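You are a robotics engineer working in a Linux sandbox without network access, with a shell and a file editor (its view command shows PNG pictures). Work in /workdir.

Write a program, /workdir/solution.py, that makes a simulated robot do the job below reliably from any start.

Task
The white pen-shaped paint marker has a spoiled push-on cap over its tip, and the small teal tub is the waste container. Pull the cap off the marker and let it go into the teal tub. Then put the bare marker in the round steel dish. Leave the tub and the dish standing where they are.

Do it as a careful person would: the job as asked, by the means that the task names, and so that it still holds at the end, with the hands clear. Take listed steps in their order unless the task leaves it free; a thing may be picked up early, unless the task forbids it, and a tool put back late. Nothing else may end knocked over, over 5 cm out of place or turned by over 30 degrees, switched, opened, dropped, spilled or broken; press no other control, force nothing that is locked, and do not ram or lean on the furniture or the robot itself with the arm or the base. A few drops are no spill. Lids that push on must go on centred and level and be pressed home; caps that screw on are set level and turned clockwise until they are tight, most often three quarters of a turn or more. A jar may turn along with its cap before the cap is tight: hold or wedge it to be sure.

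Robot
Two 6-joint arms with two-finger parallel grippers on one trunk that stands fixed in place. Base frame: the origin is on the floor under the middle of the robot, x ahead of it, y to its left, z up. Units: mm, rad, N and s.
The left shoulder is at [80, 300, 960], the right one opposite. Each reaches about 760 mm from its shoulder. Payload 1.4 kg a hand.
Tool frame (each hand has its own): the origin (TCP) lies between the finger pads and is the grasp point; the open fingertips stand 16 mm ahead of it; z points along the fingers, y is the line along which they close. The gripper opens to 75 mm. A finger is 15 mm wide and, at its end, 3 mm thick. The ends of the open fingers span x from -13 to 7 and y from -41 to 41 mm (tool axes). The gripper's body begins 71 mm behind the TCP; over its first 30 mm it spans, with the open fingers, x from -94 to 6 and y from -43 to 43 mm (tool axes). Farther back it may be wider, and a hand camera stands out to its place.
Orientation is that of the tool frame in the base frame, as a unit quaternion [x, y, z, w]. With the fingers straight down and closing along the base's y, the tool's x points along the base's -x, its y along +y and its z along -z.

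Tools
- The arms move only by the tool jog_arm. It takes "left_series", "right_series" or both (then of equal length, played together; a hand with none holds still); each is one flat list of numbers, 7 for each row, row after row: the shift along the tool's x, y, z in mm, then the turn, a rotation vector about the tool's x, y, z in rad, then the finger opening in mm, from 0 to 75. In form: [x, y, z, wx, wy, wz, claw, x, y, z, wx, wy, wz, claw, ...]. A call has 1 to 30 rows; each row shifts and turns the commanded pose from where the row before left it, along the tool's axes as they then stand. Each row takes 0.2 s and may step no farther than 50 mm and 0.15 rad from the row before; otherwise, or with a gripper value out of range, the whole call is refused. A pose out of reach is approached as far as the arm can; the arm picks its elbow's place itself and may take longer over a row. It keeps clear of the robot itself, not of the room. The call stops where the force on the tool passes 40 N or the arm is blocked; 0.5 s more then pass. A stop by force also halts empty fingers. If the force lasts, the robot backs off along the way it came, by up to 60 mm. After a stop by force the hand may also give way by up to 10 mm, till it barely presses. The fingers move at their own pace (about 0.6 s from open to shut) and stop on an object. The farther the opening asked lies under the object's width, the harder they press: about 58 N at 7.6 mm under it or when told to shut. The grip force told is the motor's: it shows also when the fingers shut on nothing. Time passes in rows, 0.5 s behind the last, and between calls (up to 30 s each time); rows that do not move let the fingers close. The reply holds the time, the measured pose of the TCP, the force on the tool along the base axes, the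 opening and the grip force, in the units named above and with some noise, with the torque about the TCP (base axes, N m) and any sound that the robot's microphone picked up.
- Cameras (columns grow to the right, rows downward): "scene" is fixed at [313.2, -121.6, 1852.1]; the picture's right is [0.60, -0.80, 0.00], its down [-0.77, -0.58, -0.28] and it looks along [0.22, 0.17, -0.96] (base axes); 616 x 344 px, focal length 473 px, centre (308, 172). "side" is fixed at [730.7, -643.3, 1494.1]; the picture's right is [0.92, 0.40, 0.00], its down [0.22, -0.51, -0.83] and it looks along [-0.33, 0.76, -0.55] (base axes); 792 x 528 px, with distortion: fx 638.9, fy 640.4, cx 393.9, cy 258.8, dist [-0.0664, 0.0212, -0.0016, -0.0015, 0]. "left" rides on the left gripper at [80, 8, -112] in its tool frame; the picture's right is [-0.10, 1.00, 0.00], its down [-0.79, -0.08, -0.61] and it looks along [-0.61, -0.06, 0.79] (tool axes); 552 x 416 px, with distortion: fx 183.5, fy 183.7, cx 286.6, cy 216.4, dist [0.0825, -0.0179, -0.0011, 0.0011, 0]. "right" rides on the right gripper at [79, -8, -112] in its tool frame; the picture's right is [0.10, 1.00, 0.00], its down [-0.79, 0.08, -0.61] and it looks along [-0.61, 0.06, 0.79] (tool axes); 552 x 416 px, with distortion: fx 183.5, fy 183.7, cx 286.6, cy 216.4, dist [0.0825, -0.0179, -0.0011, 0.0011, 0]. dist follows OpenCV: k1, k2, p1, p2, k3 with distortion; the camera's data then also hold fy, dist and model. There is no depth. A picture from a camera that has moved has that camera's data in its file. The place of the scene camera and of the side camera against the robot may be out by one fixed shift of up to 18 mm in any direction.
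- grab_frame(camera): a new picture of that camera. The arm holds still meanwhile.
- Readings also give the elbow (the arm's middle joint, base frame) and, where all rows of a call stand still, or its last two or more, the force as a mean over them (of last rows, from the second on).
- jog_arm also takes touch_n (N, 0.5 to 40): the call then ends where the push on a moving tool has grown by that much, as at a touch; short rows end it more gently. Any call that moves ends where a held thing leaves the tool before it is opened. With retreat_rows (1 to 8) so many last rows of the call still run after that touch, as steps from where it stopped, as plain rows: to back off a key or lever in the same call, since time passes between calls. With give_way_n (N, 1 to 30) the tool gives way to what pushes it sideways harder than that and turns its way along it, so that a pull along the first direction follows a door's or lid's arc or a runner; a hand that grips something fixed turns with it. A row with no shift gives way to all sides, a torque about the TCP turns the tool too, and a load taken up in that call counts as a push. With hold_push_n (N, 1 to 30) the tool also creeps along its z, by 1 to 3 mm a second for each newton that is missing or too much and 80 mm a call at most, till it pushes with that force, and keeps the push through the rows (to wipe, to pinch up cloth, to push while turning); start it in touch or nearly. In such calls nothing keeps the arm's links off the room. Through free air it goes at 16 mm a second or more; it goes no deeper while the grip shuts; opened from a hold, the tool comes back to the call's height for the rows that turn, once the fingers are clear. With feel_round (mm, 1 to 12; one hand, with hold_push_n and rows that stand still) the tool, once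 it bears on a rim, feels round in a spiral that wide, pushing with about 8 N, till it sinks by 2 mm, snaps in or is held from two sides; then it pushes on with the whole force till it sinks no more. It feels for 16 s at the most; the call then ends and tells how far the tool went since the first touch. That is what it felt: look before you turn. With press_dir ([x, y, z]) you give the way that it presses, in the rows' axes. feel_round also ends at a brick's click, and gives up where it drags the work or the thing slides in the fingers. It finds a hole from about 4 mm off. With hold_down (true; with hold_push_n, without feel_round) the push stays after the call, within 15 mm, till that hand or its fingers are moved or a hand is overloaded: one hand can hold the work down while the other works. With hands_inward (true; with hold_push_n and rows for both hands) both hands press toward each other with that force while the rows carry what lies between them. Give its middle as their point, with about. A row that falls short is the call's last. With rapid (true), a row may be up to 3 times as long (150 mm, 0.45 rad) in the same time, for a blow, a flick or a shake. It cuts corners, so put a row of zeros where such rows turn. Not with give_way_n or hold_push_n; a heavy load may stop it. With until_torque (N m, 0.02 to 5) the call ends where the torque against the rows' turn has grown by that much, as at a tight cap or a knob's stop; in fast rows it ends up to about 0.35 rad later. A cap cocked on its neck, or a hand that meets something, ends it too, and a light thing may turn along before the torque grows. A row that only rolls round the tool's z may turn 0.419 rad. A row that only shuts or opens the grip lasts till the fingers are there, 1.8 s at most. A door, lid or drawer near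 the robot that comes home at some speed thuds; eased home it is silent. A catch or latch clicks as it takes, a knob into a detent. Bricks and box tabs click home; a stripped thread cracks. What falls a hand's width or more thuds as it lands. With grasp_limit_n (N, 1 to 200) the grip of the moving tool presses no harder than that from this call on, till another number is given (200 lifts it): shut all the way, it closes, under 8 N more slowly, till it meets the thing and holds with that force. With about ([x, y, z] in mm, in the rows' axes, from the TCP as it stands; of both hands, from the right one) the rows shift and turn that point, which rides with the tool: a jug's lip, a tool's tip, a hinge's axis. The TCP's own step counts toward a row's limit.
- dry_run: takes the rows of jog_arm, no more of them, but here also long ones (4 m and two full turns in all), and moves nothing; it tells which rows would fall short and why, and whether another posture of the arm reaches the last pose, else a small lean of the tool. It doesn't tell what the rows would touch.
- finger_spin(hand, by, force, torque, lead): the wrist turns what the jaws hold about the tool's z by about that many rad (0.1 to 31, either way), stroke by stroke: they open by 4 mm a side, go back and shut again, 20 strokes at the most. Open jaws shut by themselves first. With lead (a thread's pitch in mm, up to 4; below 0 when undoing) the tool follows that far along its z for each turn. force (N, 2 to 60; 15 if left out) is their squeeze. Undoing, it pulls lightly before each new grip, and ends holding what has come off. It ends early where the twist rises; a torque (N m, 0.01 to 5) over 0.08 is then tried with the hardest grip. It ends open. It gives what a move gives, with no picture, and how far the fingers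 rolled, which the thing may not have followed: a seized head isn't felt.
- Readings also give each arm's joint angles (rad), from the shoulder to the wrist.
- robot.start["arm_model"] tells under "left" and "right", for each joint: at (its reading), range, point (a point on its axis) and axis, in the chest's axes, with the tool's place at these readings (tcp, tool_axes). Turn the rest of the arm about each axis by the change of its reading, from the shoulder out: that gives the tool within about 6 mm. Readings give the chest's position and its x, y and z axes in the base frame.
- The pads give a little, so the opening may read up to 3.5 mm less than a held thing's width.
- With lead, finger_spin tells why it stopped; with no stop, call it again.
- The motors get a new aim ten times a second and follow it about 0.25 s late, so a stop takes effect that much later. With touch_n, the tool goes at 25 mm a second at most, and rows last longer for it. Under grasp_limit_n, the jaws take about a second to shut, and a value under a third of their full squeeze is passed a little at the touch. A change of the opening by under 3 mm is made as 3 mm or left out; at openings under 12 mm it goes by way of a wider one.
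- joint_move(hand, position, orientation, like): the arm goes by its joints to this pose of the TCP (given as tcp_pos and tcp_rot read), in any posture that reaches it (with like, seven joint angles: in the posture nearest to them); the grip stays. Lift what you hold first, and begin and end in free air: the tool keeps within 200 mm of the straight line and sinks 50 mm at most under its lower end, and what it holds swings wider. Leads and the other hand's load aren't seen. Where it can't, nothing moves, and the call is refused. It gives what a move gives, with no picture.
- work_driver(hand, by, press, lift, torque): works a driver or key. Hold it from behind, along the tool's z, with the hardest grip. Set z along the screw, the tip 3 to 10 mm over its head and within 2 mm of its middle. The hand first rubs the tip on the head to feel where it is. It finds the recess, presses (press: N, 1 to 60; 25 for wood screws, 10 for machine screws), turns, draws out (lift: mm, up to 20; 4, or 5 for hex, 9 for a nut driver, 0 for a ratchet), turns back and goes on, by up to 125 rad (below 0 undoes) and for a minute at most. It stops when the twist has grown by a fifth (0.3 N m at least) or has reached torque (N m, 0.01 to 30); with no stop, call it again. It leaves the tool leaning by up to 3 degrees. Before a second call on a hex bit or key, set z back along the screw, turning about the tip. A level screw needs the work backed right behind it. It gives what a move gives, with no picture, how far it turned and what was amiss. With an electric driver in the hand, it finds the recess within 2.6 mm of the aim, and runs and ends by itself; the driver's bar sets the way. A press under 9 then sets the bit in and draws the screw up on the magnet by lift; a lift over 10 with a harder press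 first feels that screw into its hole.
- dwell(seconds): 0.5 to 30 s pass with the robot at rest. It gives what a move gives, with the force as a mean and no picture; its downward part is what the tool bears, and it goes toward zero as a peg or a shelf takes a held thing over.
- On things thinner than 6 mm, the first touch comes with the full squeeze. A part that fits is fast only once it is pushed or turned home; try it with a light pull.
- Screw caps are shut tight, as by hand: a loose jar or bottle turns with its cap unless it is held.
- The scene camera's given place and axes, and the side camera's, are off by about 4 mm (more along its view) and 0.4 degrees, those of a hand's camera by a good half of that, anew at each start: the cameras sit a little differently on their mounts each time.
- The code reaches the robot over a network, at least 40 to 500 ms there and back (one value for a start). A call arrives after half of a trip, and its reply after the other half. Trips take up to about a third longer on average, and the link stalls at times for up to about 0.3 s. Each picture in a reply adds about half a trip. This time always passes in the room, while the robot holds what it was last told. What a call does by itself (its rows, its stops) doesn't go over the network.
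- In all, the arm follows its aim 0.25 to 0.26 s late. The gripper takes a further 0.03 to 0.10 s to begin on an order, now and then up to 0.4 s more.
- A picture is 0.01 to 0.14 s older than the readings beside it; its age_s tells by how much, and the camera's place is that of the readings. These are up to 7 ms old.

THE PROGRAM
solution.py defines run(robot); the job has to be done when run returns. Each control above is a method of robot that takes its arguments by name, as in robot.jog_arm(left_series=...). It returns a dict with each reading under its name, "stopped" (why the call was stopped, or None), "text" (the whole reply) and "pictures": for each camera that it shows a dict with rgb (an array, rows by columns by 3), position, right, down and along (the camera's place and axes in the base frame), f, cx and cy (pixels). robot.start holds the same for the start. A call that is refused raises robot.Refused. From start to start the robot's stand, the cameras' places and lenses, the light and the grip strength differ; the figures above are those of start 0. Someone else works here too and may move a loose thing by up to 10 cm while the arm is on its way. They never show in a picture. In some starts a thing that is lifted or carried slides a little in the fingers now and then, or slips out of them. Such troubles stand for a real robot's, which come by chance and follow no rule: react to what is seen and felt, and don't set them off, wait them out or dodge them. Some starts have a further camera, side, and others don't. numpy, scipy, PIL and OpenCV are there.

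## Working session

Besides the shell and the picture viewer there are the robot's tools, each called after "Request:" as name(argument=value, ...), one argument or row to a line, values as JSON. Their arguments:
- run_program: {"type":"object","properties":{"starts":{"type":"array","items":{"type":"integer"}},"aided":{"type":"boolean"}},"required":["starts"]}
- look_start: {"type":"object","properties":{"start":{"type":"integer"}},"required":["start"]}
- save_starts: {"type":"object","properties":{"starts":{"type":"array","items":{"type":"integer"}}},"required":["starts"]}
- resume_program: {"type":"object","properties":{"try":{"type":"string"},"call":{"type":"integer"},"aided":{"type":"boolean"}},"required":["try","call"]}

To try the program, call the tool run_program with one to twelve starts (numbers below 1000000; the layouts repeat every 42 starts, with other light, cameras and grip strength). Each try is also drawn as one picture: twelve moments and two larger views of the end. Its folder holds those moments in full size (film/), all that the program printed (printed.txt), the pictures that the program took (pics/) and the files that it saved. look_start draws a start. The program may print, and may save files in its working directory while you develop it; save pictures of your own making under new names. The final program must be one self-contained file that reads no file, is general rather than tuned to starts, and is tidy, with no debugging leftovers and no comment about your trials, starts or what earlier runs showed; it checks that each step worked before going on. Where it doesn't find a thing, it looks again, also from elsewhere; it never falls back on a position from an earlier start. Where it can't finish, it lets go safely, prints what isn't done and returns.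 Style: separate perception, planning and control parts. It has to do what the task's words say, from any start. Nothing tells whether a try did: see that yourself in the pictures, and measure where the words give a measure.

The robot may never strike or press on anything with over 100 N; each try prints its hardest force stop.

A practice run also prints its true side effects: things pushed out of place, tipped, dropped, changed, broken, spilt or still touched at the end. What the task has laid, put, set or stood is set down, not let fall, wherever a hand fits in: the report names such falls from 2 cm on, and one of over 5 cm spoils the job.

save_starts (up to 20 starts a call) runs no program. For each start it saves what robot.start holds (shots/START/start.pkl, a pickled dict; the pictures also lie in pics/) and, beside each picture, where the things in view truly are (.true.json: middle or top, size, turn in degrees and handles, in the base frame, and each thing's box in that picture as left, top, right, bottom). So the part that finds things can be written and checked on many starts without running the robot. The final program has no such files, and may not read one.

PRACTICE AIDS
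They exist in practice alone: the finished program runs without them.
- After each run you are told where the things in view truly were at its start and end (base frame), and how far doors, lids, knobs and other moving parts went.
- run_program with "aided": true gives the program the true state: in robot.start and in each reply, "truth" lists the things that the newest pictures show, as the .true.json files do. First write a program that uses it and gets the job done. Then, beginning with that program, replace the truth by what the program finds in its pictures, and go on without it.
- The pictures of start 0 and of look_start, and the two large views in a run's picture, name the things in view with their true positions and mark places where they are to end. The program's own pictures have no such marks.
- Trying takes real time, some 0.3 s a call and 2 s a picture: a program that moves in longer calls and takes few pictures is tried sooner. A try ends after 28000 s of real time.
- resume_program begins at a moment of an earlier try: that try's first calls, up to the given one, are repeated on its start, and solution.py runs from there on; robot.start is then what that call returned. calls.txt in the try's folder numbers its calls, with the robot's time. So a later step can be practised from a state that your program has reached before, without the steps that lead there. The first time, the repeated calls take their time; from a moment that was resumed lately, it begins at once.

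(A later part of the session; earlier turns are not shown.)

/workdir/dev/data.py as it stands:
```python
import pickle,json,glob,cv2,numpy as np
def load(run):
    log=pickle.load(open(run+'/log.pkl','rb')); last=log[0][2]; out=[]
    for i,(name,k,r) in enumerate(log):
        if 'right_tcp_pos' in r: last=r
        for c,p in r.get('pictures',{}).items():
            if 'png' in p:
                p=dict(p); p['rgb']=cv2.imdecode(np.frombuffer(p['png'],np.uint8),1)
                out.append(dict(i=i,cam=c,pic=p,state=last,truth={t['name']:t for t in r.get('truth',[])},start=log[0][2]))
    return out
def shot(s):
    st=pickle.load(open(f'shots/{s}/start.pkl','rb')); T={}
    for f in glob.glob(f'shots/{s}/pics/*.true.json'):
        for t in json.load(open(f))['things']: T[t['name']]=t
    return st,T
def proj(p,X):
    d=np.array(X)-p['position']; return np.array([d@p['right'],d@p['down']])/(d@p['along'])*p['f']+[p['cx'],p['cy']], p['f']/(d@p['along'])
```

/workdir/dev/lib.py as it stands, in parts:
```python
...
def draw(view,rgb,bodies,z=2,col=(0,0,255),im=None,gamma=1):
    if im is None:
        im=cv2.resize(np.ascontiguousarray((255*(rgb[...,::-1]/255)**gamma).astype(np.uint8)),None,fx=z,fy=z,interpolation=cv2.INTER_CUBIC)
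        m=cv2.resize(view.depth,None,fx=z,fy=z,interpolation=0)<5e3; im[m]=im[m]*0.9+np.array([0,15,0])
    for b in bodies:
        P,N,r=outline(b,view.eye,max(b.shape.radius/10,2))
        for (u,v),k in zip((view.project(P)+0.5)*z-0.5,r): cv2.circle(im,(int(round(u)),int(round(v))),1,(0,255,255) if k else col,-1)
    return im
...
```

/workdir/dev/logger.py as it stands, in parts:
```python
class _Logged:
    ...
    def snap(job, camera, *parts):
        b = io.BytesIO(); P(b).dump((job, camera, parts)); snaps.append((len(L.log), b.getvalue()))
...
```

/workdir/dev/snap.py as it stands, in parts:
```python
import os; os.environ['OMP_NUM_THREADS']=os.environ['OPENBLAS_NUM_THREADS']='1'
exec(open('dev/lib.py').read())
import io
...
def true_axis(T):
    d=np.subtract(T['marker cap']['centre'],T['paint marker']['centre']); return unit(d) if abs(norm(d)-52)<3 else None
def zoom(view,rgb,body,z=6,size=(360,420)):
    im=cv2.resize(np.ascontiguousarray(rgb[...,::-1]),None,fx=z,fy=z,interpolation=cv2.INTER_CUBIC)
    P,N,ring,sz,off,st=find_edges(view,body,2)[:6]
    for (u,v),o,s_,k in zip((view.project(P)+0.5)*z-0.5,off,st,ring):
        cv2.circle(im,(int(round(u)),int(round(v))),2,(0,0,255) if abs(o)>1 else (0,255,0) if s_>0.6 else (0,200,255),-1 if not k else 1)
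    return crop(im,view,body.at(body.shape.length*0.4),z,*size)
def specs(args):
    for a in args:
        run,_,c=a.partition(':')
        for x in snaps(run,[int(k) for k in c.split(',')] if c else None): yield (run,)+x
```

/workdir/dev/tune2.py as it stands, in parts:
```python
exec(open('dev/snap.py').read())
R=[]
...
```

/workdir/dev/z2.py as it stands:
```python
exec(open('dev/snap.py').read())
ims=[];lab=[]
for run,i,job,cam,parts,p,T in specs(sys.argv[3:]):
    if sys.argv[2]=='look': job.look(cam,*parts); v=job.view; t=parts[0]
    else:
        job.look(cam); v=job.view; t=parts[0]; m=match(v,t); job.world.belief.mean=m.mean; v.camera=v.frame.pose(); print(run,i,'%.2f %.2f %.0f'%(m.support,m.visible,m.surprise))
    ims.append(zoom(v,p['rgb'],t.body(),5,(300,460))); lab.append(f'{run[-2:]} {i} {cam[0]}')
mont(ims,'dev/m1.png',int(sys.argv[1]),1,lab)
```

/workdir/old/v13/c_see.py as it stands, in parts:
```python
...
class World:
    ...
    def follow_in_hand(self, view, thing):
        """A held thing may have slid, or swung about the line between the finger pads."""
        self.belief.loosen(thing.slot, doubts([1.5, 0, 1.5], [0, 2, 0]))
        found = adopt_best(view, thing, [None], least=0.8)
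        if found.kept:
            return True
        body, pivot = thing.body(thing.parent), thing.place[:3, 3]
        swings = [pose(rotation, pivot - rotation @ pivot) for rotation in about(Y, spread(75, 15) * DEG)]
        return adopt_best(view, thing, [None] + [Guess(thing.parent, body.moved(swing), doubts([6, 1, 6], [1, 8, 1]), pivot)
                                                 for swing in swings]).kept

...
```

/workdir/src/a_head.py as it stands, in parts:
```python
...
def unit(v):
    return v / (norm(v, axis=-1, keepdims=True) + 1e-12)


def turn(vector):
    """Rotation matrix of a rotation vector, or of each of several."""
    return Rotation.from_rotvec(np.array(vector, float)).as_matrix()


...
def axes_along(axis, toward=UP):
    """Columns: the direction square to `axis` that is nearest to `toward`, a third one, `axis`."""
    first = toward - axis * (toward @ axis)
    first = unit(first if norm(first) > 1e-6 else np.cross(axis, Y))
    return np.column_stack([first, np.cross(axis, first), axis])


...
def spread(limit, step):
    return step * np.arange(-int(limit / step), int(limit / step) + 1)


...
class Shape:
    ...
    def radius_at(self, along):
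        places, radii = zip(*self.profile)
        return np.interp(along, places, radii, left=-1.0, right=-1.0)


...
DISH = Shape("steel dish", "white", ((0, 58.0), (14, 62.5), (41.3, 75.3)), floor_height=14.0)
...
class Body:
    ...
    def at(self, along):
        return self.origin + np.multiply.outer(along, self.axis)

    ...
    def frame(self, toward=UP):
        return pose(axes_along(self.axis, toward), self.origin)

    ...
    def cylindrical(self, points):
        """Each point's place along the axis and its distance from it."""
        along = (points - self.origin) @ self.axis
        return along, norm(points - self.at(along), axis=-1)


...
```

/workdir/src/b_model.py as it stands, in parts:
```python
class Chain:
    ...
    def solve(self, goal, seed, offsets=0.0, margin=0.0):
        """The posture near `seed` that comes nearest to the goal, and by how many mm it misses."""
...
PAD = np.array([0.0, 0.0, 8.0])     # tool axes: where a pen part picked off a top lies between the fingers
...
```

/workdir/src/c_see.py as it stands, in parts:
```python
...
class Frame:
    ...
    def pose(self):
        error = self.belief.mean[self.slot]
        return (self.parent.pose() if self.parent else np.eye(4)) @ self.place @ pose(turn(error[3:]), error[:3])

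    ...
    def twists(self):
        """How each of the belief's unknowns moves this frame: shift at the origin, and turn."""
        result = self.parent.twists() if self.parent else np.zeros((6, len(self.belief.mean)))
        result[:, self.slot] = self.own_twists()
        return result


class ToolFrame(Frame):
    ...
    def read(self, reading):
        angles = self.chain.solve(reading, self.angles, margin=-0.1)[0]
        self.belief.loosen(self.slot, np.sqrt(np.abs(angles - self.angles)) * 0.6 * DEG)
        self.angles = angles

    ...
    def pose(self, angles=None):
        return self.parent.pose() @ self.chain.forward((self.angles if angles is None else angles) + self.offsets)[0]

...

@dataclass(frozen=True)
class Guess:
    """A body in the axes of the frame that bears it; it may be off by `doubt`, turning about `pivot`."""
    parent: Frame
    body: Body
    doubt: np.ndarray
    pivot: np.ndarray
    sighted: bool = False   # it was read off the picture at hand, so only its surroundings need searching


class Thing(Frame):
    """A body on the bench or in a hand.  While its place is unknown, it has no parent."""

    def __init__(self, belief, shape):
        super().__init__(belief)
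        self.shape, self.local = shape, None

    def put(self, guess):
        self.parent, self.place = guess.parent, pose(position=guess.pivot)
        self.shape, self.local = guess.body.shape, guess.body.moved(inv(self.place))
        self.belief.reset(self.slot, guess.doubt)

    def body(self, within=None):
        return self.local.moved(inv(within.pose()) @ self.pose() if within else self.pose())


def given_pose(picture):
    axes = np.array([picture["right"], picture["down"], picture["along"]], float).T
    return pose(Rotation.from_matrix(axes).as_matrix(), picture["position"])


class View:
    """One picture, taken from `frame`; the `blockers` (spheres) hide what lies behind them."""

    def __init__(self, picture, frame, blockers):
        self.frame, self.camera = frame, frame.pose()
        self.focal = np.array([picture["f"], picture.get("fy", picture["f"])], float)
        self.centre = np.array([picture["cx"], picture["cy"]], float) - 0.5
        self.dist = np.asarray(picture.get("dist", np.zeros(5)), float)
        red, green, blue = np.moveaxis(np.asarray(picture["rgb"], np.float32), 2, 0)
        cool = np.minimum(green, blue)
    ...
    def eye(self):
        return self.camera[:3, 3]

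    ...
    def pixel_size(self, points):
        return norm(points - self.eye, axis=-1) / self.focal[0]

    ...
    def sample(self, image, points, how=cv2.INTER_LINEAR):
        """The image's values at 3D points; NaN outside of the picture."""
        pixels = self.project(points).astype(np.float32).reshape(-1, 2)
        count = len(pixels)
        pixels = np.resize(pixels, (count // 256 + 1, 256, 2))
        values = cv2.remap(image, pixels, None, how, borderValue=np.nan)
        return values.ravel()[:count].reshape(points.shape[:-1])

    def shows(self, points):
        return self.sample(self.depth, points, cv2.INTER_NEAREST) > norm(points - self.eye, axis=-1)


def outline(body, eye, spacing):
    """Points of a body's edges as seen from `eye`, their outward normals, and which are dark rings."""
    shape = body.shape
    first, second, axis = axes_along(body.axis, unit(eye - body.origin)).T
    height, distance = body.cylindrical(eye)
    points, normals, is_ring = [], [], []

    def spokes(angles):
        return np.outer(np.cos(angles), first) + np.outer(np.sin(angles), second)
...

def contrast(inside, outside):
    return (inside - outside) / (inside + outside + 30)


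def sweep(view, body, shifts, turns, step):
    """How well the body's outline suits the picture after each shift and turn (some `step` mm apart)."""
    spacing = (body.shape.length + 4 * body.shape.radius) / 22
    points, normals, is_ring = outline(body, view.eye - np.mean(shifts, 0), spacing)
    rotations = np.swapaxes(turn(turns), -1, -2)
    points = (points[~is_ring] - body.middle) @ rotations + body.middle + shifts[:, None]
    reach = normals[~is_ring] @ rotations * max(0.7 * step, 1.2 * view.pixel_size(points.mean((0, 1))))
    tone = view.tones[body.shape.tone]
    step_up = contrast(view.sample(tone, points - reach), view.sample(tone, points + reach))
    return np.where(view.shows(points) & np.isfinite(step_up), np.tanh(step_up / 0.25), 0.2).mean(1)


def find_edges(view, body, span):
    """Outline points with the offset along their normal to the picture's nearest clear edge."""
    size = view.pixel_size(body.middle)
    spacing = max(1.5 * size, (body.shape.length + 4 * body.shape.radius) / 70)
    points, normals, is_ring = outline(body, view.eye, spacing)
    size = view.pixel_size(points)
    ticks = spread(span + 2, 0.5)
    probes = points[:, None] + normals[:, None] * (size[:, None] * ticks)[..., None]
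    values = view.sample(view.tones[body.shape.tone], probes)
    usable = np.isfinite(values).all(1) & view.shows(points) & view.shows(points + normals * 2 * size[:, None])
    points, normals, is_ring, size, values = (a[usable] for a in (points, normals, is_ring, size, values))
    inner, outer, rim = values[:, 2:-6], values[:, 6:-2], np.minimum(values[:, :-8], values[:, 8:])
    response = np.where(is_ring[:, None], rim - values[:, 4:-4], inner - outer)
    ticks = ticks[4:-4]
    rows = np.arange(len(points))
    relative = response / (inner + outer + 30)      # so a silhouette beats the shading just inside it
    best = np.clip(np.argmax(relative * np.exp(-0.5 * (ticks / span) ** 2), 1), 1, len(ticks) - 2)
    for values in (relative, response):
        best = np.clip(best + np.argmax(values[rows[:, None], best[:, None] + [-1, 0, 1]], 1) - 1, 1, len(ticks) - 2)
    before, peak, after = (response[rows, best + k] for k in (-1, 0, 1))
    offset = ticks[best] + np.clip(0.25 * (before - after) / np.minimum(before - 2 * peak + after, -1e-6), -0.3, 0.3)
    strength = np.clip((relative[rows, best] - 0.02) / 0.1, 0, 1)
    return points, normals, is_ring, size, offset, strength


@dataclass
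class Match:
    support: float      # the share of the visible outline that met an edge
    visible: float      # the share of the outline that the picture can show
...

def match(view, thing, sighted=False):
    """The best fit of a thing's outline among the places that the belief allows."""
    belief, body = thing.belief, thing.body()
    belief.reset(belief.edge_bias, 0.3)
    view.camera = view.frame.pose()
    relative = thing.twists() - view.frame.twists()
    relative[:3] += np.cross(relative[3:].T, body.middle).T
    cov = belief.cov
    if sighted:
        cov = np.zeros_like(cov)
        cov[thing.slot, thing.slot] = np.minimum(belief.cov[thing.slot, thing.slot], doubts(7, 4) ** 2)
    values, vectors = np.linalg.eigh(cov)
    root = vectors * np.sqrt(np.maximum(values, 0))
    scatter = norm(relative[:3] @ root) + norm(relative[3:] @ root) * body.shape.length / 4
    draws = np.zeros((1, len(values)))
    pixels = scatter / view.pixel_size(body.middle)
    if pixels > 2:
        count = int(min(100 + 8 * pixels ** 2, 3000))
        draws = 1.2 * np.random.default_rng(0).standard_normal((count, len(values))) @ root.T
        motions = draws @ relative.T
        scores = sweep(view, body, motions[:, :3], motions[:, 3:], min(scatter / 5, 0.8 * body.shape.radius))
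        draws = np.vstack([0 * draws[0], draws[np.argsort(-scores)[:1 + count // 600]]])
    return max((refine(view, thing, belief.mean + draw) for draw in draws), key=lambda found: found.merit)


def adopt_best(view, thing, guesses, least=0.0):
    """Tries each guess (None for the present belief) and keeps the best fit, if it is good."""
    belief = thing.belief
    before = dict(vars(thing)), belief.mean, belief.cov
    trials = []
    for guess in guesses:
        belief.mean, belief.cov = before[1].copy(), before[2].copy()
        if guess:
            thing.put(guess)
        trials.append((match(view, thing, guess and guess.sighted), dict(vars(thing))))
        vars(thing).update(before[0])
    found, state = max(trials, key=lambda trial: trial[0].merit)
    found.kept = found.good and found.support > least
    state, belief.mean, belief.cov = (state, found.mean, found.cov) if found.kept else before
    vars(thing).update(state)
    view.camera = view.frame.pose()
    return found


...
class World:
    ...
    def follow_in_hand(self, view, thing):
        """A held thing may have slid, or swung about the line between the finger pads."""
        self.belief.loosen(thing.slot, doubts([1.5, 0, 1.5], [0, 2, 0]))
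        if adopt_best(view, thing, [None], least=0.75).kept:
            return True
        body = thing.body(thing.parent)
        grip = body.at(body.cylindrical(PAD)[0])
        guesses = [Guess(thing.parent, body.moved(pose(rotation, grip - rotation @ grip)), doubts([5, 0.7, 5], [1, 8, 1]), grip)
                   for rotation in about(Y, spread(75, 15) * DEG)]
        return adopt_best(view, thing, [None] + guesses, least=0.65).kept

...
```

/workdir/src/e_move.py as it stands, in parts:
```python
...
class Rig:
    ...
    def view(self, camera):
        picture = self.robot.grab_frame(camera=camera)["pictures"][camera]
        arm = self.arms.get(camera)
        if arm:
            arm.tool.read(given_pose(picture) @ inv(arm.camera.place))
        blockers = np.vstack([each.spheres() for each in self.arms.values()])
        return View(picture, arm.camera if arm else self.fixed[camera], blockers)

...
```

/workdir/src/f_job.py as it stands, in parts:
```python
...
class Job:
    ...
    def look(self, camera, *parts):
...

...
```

View /workdir/dev/m1.png

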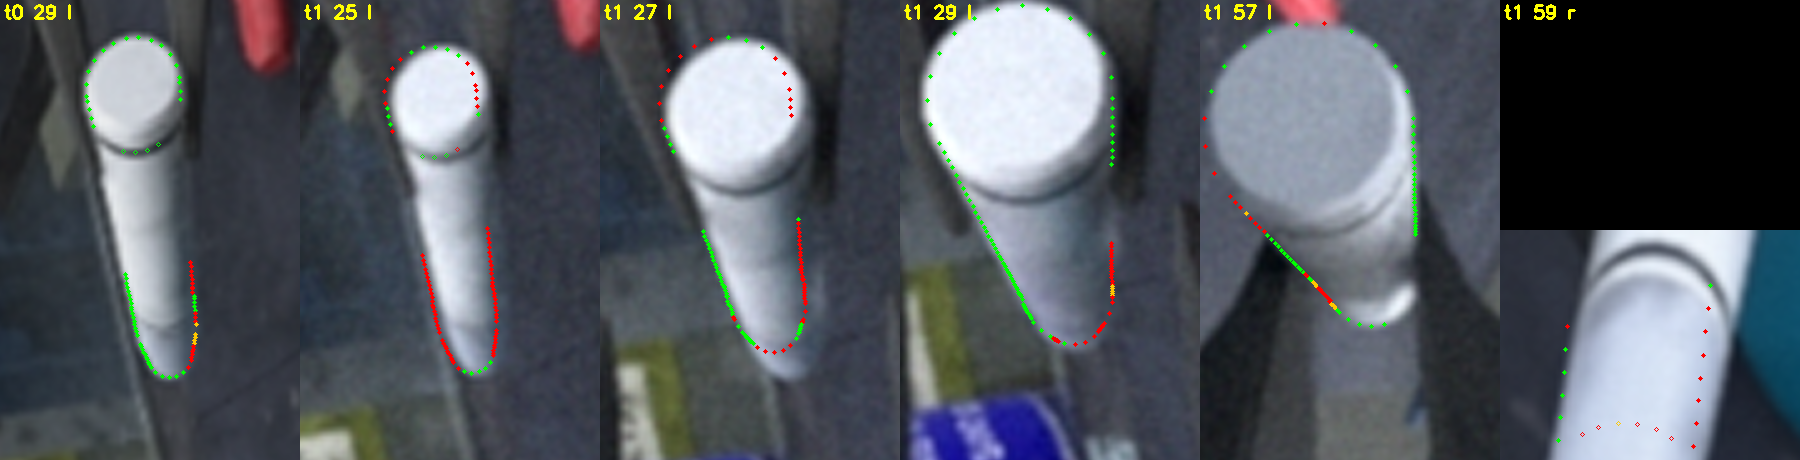

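```bash
cd /workdir && python - <<'E'
s=open('src/c_see.py').read()
a,b=s.index('def outline('),s.index('def contrast(')
s=s[:a]+'''@dataclass
class Outline:
    points: np.ndarray
    normals: np.ndarray     # outward, square to the line of sight
    is_ring: np.ndarray     # a dark line rather than a silhouette
    lengths: np.ndarray     # how much of the edge each point stands for, as foreshortened

    def __getitem__(self, chosen):
        return Outline(*(values[chosen] for values in vars(self).values()))


def outline(body, eye, spacing):
    """Points of a body's edges as seen from `eye`."""
    shape = body.shape
    first, second, axis = axes_along(body.axis, unit(eye - body.origin)).T
    height, distance = body.cylindrical(eye)
    pieces = []

    def spokes(angles):
        return np.outer(np.cos(angles), first) + np.outer(np.sin(angles), second)

    def edge(points, tangents, out, ring=False):
        normals = np.cross(tangents, unit(points - eye))
        lengths = norm(normals, axis=1) * norm(body.middle - eye) / norm(points - eye, axis=1)
        normals = unit(normals) * np.sign(np.sum(normals * out, 1, keepdims=True) + 1e-9)
        return Outline(points, normals, np.full(len(points), ring), np.minimum(lengths, 1.5))

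    def circle(along, radius, ring=False):
        count = max(12, int(2 * np.pi * radius / spacing))
        out = spokes((np.arange(count) + 0.5) * 2 * np.pi / count)
        return edge(body.at(along) + radius * out, np.cross(axis, out), out, ring)

    def joined():
        return Outline(*(np.concatenate(values) for values in zip(*(vars(piece).values() for piece in pieces))))

    if shape is DISH:   # its mirroring outside can't be told from the bench: only rim and floor count
        floor = circle(*shape.profile[1])
        share = (shape.length - shape.floor_height) / max(height - shape.floor_height, 1.0)
        seen = body.cylindrical(floor.points + share * (eye - floor.points))[1] < shape.radius - 4
        pieces += [circle(*shape.profile[-1]), floor[seen]]
        return joined()

    slopes = [-np.pi / 2]
    for (s0, r0), (s1, r1) in zip(shape.profile, shape.profile[1:]):
        slopes.append(np.arctan2(r0 - r1, s1 - s0))
        count = int(round((s1 - s0) / spacing))
        cosine = (r0 - np.tan(slopes[-1]) * (height - s0)) / max(distance, 1e-6)
        if count and abs(cosine) < 1:
            along = s0 + (np.arange(count) + 0.5) * (s1 - s0) / count
            pieces += [edge(body.at(along) + np.outer(shape.radius_at(along), out), unit((s1 - s0) * axis + (r1 - r0) * out), out)
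                       for out in spokes(np.array([1, -1]) * np.arccos(cosine))]
    slopes.append(np.pi / 2)
    for corner, low, high in zip(shape.profile, slopes, slopes[1:]):
        rim = circle(*corner)
        slope = np.arcsin(np.clip(rim.normals @ axis, -1, 1))
        pieces.append(rim[(slope >= low) & (slope < high)])
    for along in shape.rings:
        ring = circle(along, shape.radius_at(along), True)
        pieces.append(ring[np.sum(unit(ring.points - body.at(along)) * unit(eye - ring.points), 1) > 0.45])
    edges = joined()
    probes = edges.points[:, None] + unit(eye - edges.points)[:, None] * spread(shape.length, 6.0)[:, None]
    along, off = body.cylindrical(probes)
    return edges[edges.is_ring | ~np.any(off < shape.radius_at(along) - 0.4, 1)]


'''+s[b:]
a,b=s.index('def sweep('),s.index('def match(')
s=s[:a]+'''def sweep(view, body, shifts, turns, step):
    """How well the body's outline suits the picture after each shift and turn (some `step` mm apart)."""
    edges = outline(body, view.eye - np.mean(shifts, 0), (body.shape.length + 4 * body.shape.radius) / 26)
    edges, rotations = edges[~edges.is_ring], np.swapaxes(turn(turns), -1, -2)
    points = (edges.points - body.middle) @ rotations + body.middle + shifts[:, None]
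    reach = edges.normals @ rotations * max(0.7 * step, 1.2 * view.pixel_size(points.mean((0, 1))))
    tone = view.tones[body.shape.tone]
    step_up = contrast(view.sample(tone, points - reach), view.sample(tone, points + reach))
    return np.where(view.shows(points) & np.isfinite(step_up), np.tanh(step_up / 0.25), 0.2) @ edges.lengths


def find_edges(view, body, span):
    """The outline, with each point's pixel size, offset to the nearest clear edge, and that edge's strength."""
    extent = body.shape.length + 4 * body.shape.radius
    spacing = max(1.5 * view.pixel_size(body.middle), extent / 70)
    edges = outline(body, view.eye, spacing)
    size = view.pixel_size(edges.points)
    ticks = spread(span + 2, 0.5)
    probes = edges.points[:, None] + edges.normals[:, None] * (size[:, None] * ticks)[..., None]
    values = view.sample(view.tones[body.shape.tone], probes)
    usable = np.isfinite(values).all(1) & view.shows(edges.points) & view.shows(edges.points + edges.normals * 2 * size[:, None])
    edges, size, values = edges[usable], size[usable], values[usable]
    inner, outer, rim = values[:, 2:-6], values[:, 6:-2], np.minimum(values[:, :-8], values[:, 8:])
    response = np.where(edges.is_ring[:, None], rim - values[:, 4:-4], inner - outer)
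    relative = response / (inner + outer + 30)      # so a silhouette beats the shading just inside it
    ticks, rows = ticks[4:-4], np.arange(len(size))
    best = np.clip(np.argmax(relative * np.exp(-0.5 * (ticks / span) ** 2), 1), 1, len(ticks) - 2)
    for values in (relative, response):
        best = np.clip(best + np.argmax(values[rows[:, None], best[:, None] + [-1, 0, 1]], 1) - 1, 1, len(ticks) - 2)
    before, peak, after = (response[rows, best + k] for k in (-1, 0, 1))
    offset = ticks[best] + np.clip(0.25 * (before - after) / np.minimum(before - 2 * peak + after, -1e-6), -0.3, 0.3)
    return edges, size, offset, np.clip((relative[rows, best] - 0.02) / 0.1, 0, 1), 2 * extent / spacing


@dataclass
class Match:
    support: float      # the share of the visible outline that met an edge
    extent: float       # the length of the visible outline, as a share of a whole one seen from the side
    visible: float      # the share of the outline that the picture can show
    surprise: float     # how far this lies from what was believed, in squared standard deviations
    mean: np.ndarray
    cov: np.ndarray
    kept: bool = False

    @property
    def merit(self):
        return (self.support - 0.35) * np.sqrt(self.extent) - self.surprise / 200

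    @property
    def good(self):
        return self.support > 0.55 and self.visible > 0.3 and self.surprise < 35


def refine(view, thing, start):
    """The belief that lays the thing's outline on the nearest edges, searched for from `start`."""
    belief = thing.belief
    prior, change = belief.mean, start - belief.mean
    for span in (5, 3, 2, 2):
        belief.mean = prior + change
        view.camera, body = view.frame.pose(), thing.body()
        edges, size, offset, strength, whole = find_edges(view, body, span)
        design = np.hstack([edges.normals, np.cross(edges.points, edges.normals)]) / size[:, None]
        design = design @ (thing.twists() - view.frame.twists())
        offset = offset + design @ change
        design[:, belief.edge_bias] = ~edges.is_ring[:, None]
        share = edges.lengths * (1 + 2 * edges.is_ring)
        for scale in np.maximum(span * 0.65 ** np.arange(5), 0.8):
            weighted = design.T * strength * share / (1 + ((offset - design @ change) / scale) ** 2) ** 2
            cov = np.linalg.solve(np.eye(len(prior)) + belief.cov @ weighted @ design, belief.cov)
            change = cov @ weighted @ offset
    misfit = offset - design @ change
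    support = np.sum((np.abs(misfit) < np.maximum(1, 0.8 / size)) * strength * share) / max(share.sum(), 12)
    visible = view.shows(outline(body, view.eye, body.shape.radius / 3).points).mean()
    belief.mean = prior
    view.camera = view.frame.pose()
    return Match(support, share.sum() / whole, visible, change @ weighted @ misfit, prior + change, (cov + cov.T) / 2)


'''+s[b:]
s=s.replace('''    """Tries each guess (None for the present belief) and keeps the best fit, if it is good."""''','''    """Tries each guess (None for the present belief, which is favoured) and keeps the best fit if it is good."""''')
s=s.replace('''        trials.append((match(view, thing, guess and guess.sighted), dict(vars(thing))))
''','''        found = match(view, thing, guess and guess.sighted)
        trials.append((found.merit + 0.1 * (guess is None and found.good), found, dict(vars(thing))))
''').replace("found, state = max(trials, key=lambda trial: trial[0].merit)","_, found, state = max(trials, key=lambda trial: trial[0])")
s=s.replace("return adopt_best(view, thing, [None] + guesses, least=0.65).kept","return adopt_best(view, thing, [None] + guesses).kept").replace("[None], least=0.75)","[None], least=0.8)")
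open('src/c_see.py','w').write(s)
s=open('dev/lib.py').read()
s=s.replace("P,N,r=outline(b,view.eye,max(b.shape.radius/10,2))","o=outline(b,view.eye,max(b.shape.radius/10,2)); P,r=o.points,o.is_ring")
open('dev/lib.py','w').write(s)
s=open('dev/snap.py').read()
s=s.replace("P,N,ring,sz,off,st=find_edges(view,body,2)[:6]","e,sz,off,st,_=find_edges(view,body,2); P,ring=e.points,e.is_ring; off=off-view.frame.belief.mean[0]*~ring")
open('dev/snap.py','w').write(s)
E
cat > dev/bench.py <<'E'
exec(open('dev/snap.py').read())
line=[]; f=adopt_best
def adopt_best(v,t,gs,least=0):
    m=f(v,t,gs,least)
    if t.shape.tone=='white' and not t.shape.floor_height: line.append('%s%.2f/%.2f/%.0f%s'%('*'*(len(gs)>1),m.support,m.extent,m.surprise,'' if m.kept else '!'))
    return m
n=bad=0; sup=[]
for run,i,job,cam,parts,p,T in specs(sys.argv[1:]):
    t=job.marker
    if t not in parts or not isinstance(t.parent,ToolFrame): continue
    ax=true_axis(T); ang=lambda: np.degrees(np.arccos(min(1,t.body().axis@ax))) if ax is not None else np.nan
    a0=ang(); line.clear(); seen=job.look(cam,*parts); a1=ang(); n+=1
    h=t.body(t.parent); e=t.body().at(55)-T['paint marker']['centre']-(job.world.tub.body().at(35)-T['teal wash tub']['centre'])
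    if t not in seen or a1>7 or len(line)>1: print(run[-2:],i,cam[0],'own' if t.parent is job.rig.arms[cam].tool else 'oth','%.0f->%.0f'%(a0,a1),line,e.round(),'h%.0f@%.0f'%(np.degrees(np.arctan2(h.axis[2],-h.axis[0])),h.cylindrical(PAD)[0]))
print(n)
E
python dev/bench.py 014_start0 014_start1 014_start2 > /tmp/b1 & python dev/bench.py 014_start3 014_start4 >/tmp/b2; wait; cat /tmp/b1 /tmp/b2
```

```text
t0 32 l oth 33->1 ['0.76/0.33/20!', '*0.67/0.78/4'] [ 0. -4. -0.] h42@18
t1 25 l oth 0->0 ['0.78/0.49/1!', '*0.78/0.49/1'] [-1. -1.  1.] h45@20
t1 27 l oth 3->25 ['0.74/0.37/3!', '*1.00/0.27/3'] [ -1. -23.  -0.] h20@19
t1 29 l oth 2->1 ['0.78/0.36/4!', '*0.78/0.36/4'] [-1. -2.  1.] h45@21
t1 40 r own 30->10 ['0.56/0.40/3!', '*1.00/0.27/6'] [-6.  6.  5.] h55@22
t1 42 l oth 10->1 ['0.69/0.51/2!', '*0.92/0.36/1'] [-6. -0.  3.] h44@24
t1 59 r oth 13->1 ['0.29/0.55/10!', '*1.00/0.36/3'] [ 2. -0.  1.] h45@70
t2 28 l oth 0->0 ['0.74/0.43/1!', '*0.74/0.43/1'] [-1. -2. -0.] h49@19
t2 39 r own 31->12 ['0.50/0.40/2!', '*1.00/0.28/6'] [-5.  3.  6.] h62@20
t2 41 l oth 11->19 ['0.59/0.56/1!', '*0.98/0.21/1'] [  2. -18.   4.] h32@26
t2 44 l oth 6->13 ['0.69/0.35/10!', '*0.96/0.26/2'] [  7. -14.   2.] h37@23
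t2 55 r own 11->9 ['0.73/0.24/12!', '*0.96/0.24/1'] [-6.  7.  1.] h58@18
t2 57 l oth 8->6 ['0.75/0.61/2!', '*0.75/0.61/2'] [-5.  5.  2.] h56@18
t2 60 l oth 30->1 ['0.65/0.41/4!', '*0.79/0.90/13'] [-1.  2.  2.] h50@18
t2 71 r own 59->17 ['0.33/0.35/3!', '*0.68/0.26/5'] [-12. -11.   2.] h33@20
t2 83 r own 4->17 ['0.09/0.18/0!', '*0.66/0.26/16'] [ -0. -23.   9.] h33@25
t2 91 l oth 1->3 ['0.67/0.18/4!', '*0.67/0.18/4'] [ -2. -18.   5.] h46@22
t2 102 r own 28->30 ['0.64/0.11/7!', '*0.64/0.11/7'] [  9. -52.  -1.] h21@10
t2 104 l oth 31->2 ['0.14/0.40/1!', '*0.82/0.79/29'] [ 7. -5. -4.] h53@12
t2 119 r own 71->5 ['0.08/0.20/0!', '*1.00/0.26/10'] [0. 5. 2.] h63@11
t2 121 l oth 4->3 ['0.58/0.63/5!', '*0.73/0.57/3'] [ 2. -3.  1.] h56@15
t2 124 l oth 2->30 ['0.58/0.45/6!', '*0.96/0.28/4'] [ 12. -25.  -4.] h29@16
t2 135 r own 30->4 ['0.65/0.33/2!', '*1.00/0.29/5'] [-3. -1.  6.] h63@17
t2 137 l oth 3->4 ['0.72/0.62/3!', '*0.72/0.62/3'] [-0. -3.  1.] h55@17
t2 140 l oth 8->30 ['0.63/0.43/3!', '*0.96/0.28/5'] [  6. -24.   1.] h31@20
t2 151 r own 33->7 ['0.46/0.37/4!', '*1.00/0.28/3'] [8. 5. 9.] h63@18
t2 153 l oth 1->1 ['0.77/0.60/10!', '*0.77/0.60/10'] [13.  1. -5.] h56@18
t2 156 l oth 4->21 ['0.61/0.38/8!', '*0.99/0.27/3'] [  6. -15.   1.] h38@22
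t2 167 r own 29->27 ['0.87/0.23/5'] [  6. -25.   4.] h31@18
t2 169 l oth 23->0 ['0.45/0.62/6!', '*0.79/0.93/7'] [-0.  1.  1.] h59@13
t2 172 l oth 20->1 ['0.42/0.43/4!', '*0.84/0.73/12'] [ 1. -1.  1.] h58@11
t2 183 r own 36->11 ['0.39/0.43/5!', '*1.00/0.27/6'] [-31.  28.  49.] h57@14
t2 185 l oth 11->3 ['0.59/0.64/2!', '*0.88/0.44/2'] [-29.  20.  46.] h44@17
t2 190 l oth 28->11 ['0.65/0.45/14!', '*0.76/0.75/9'] [-19.   8.  44.] h35@11
52
t3 24 r own 4->22 ['0.78/0.23/1!', '*1.00/0.28/3'] [-5. 14. 14.] h63@21
t3 26 l oth 13->2 ['0.64/0.64/2!', '*0.89/0.40/3'] [-6.  1.  2.] h43@24
t3 28 l oth 21->2 ['0.48/0.41/5!', '*0.91/0.76/7'] [-1.  3.  0.] h43@20
t3 39 r own 34->28 ['0.40/0.49/2!', '*1.00/0.27/5'] [-8.  3. 16.] h63@21
t3 41 l oth 26->30 ['0.40/0.72/3!', '*0.57/0.30/2'] [  6. -16.  15.] h7@29
t3 44 l oth 32->1 ['0.69/0.43/3!', '*0.79/0.90/8'] [-4.  5.  1.] h43@21
t3 55 r own 59->1 ['0.09/0.52/1!', '*0.94/0.25/4'] [-6. -5. -2.] h45@28
t3 57 l oth 1->1 ['0.00/0.00/0!', '*0.57/0.06/9!'] [-5. -4. -3.] h44@27
t3 72 l oth 1->1 ['0.72/0.44/4!', '*0.72/0.44/4'] [-4.  1.  1.] h43@23
t3 83 r own 30->24 ['0.48/0.48/11!', '*1.00/0.27/10'] [-9.  6. 12.] h63@25
t3 85 l oth 20->1 ['0.29/0.56/3!', '*0.91/0.31/2'] [-8. -1.  3.] h41@27
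t3 87 l oth 10->9 ['0.68/0.46/4!', '*0.68/0.46/4'] [ 1. -4.  3.] h34@21
t3 98 r own 44->2 ['0.21/0.42/4!', '*0.63/0.22/1'] [-3. -3. -3.] h45@24
t3 110 r own 1->17 ['0.76/0.26/2!', '*1.00/0.27/4'] [-8. 13.  3.] h61@21
t3 112 l oth 1->1 ['0.71/0.53/9!', '*0.71/0.53/9'] [-4.  0.  1.] h44@22
t3 122 r own 6->23 ['0.73/0.26/1!', '*1.00/0.27/5'] [-1. 15. -2.] h62@22
t3 124 l oth 14->17 ['0.60/0.56/6!', '*0.95/0.25/5'] [ -1. -14.  -2.] h27@23
t3 127 l oth 17->1 ['0.62/0.41/3!', '*0.91/0.73/7'] [-1.  2. -0.] h44@21
t3 138 r own 42->24 ['0.38/0.48/5!', '*1.00/0.27/6'] [-10.  -0.  18.] h62@21
t3 140 l oth 24->11 ['0.25/0.65/1!', '*0.66/0.26/8'] [ 2. -6.  9.] h28@21
t3 150 r own 16->1 ['0.41/0.26/0!', '*0.64/0.23/2'] [ 1. -3. -0.] h44@23
t3 152 l oth 2->1 ['0.64/0.57/3!', '*0.64/0.57/3'] [ 1. -2.  0.] h44@22
t3 154 l oth 0->1 ['0.79/0.41/4!', '*0.79/0.41/4'] [ 1. -5. -1.] h44@25
t3 173 l own 3->4 ['0.41/0.31/3!', '*0.63/0.42/10'] [-6.  5. -0.] h-143@45
t3 205 l own nan->nan ['0.76/0.33/6!', '*0.76/0.33/6'] [-1. -2. -2.] h-139@48
t4 28 l oth 1->0 ['0.77/0.44/3!', '*0.77/0.44/3'] [-0. -0.  0.] h42@20
t4 44 r oth 20->20 ['0.07/0.31/1!', '*0.95/0.19/16!'] [17.  5. -6.] h65@59
t4 54 l own 19->19 ['0.62/0.29/0!', '*0.62/0.29/0'] [  7.   2. -15.] h65@60
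t4 56 r oth 20->1 ['0.33/0.80/1!', '*0.77/0.86/8'] [ 1.  1. -2.] h43@61
t4 58 r oth 1->1 ['0.75/0.97/2!', '*0.75/0.97/2'] [ 1.  0. -1.] h44@62
t4 60 r oth 1->1 ['0.62/0.98/3!', '*0.62/0.98/3'] [ 1. -0. -2.] h43@62
t4 71 l own 1->1 ['0.61/0.30/8!', '*0.61/0.30/8'] [-2.  2.  2.] h45@66
t4 75 r oth 2->2 ['0.65/0.89/0!', '*0.65/0.89/0'] [-2.  1.  0.] h44@64
t4 86 l own 2->29 ['0.52/0.32/2!', '*0.66/0.49/13'] [-8. 15.  6.] h74@79
t4 88 r oth 1->1 ['0.75/0.87/1!', '*0.75/0.87/1'] [-2.  1.  1.] h45@63
t4 90 r oth 2->2 ['0.73/0.91/1!', '*0.73/0.91/1'] [-0.  0. -0.] h44@63
t4 92 r oth 2->2 ['0.69/0.90/1!', '*0.69/0.90/1'] [ 0.  0. -1.] h44@63
53
```

```bash
cd /workdir && sed -i 's/t.body(),5,(300,460))/t.body(),int(sys.argv[1].split(",")[1]),(300,460))/; s/int(sys.argv\[1\]),1,lab/int(sys.argv[1].split(",")[0]),1,lab/' dev/z2.py && python dev/z2.py 6,5 none 014_start3:24,110,122,152 014_start4:71,86 && cp dev/m1.png /tmp/a.png && python dev/z2.py 6,2 none 014_start4:58,60,75,88,90,92 && python -c "
import cv2,numpy as np; cv2.imwrite('dev/m1.png',np.vstack([cv2.imread('/tmp/a.png'),cv2.imread('dev/m1.png')]))"
```

```text
014_start3 24 0.77 0.59 1
014_start3 110 0.77 0.61 3
014_start3 122 0.72 0.66 1
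014_start3 152 0.53 0.81 2
014_start4 71 0.49 0.70 5
014_start4 86 0.44 0.67 2
014_start4 58 0.74 0.85 2
014_start4 60 0.62 0.86 5
014_start4 75 0.66 0.75 1
014_start4 88 0.74 0.73 1
014_start4 90 0.72 0.79 2
014_start4 92 0.69 0.79 1
```

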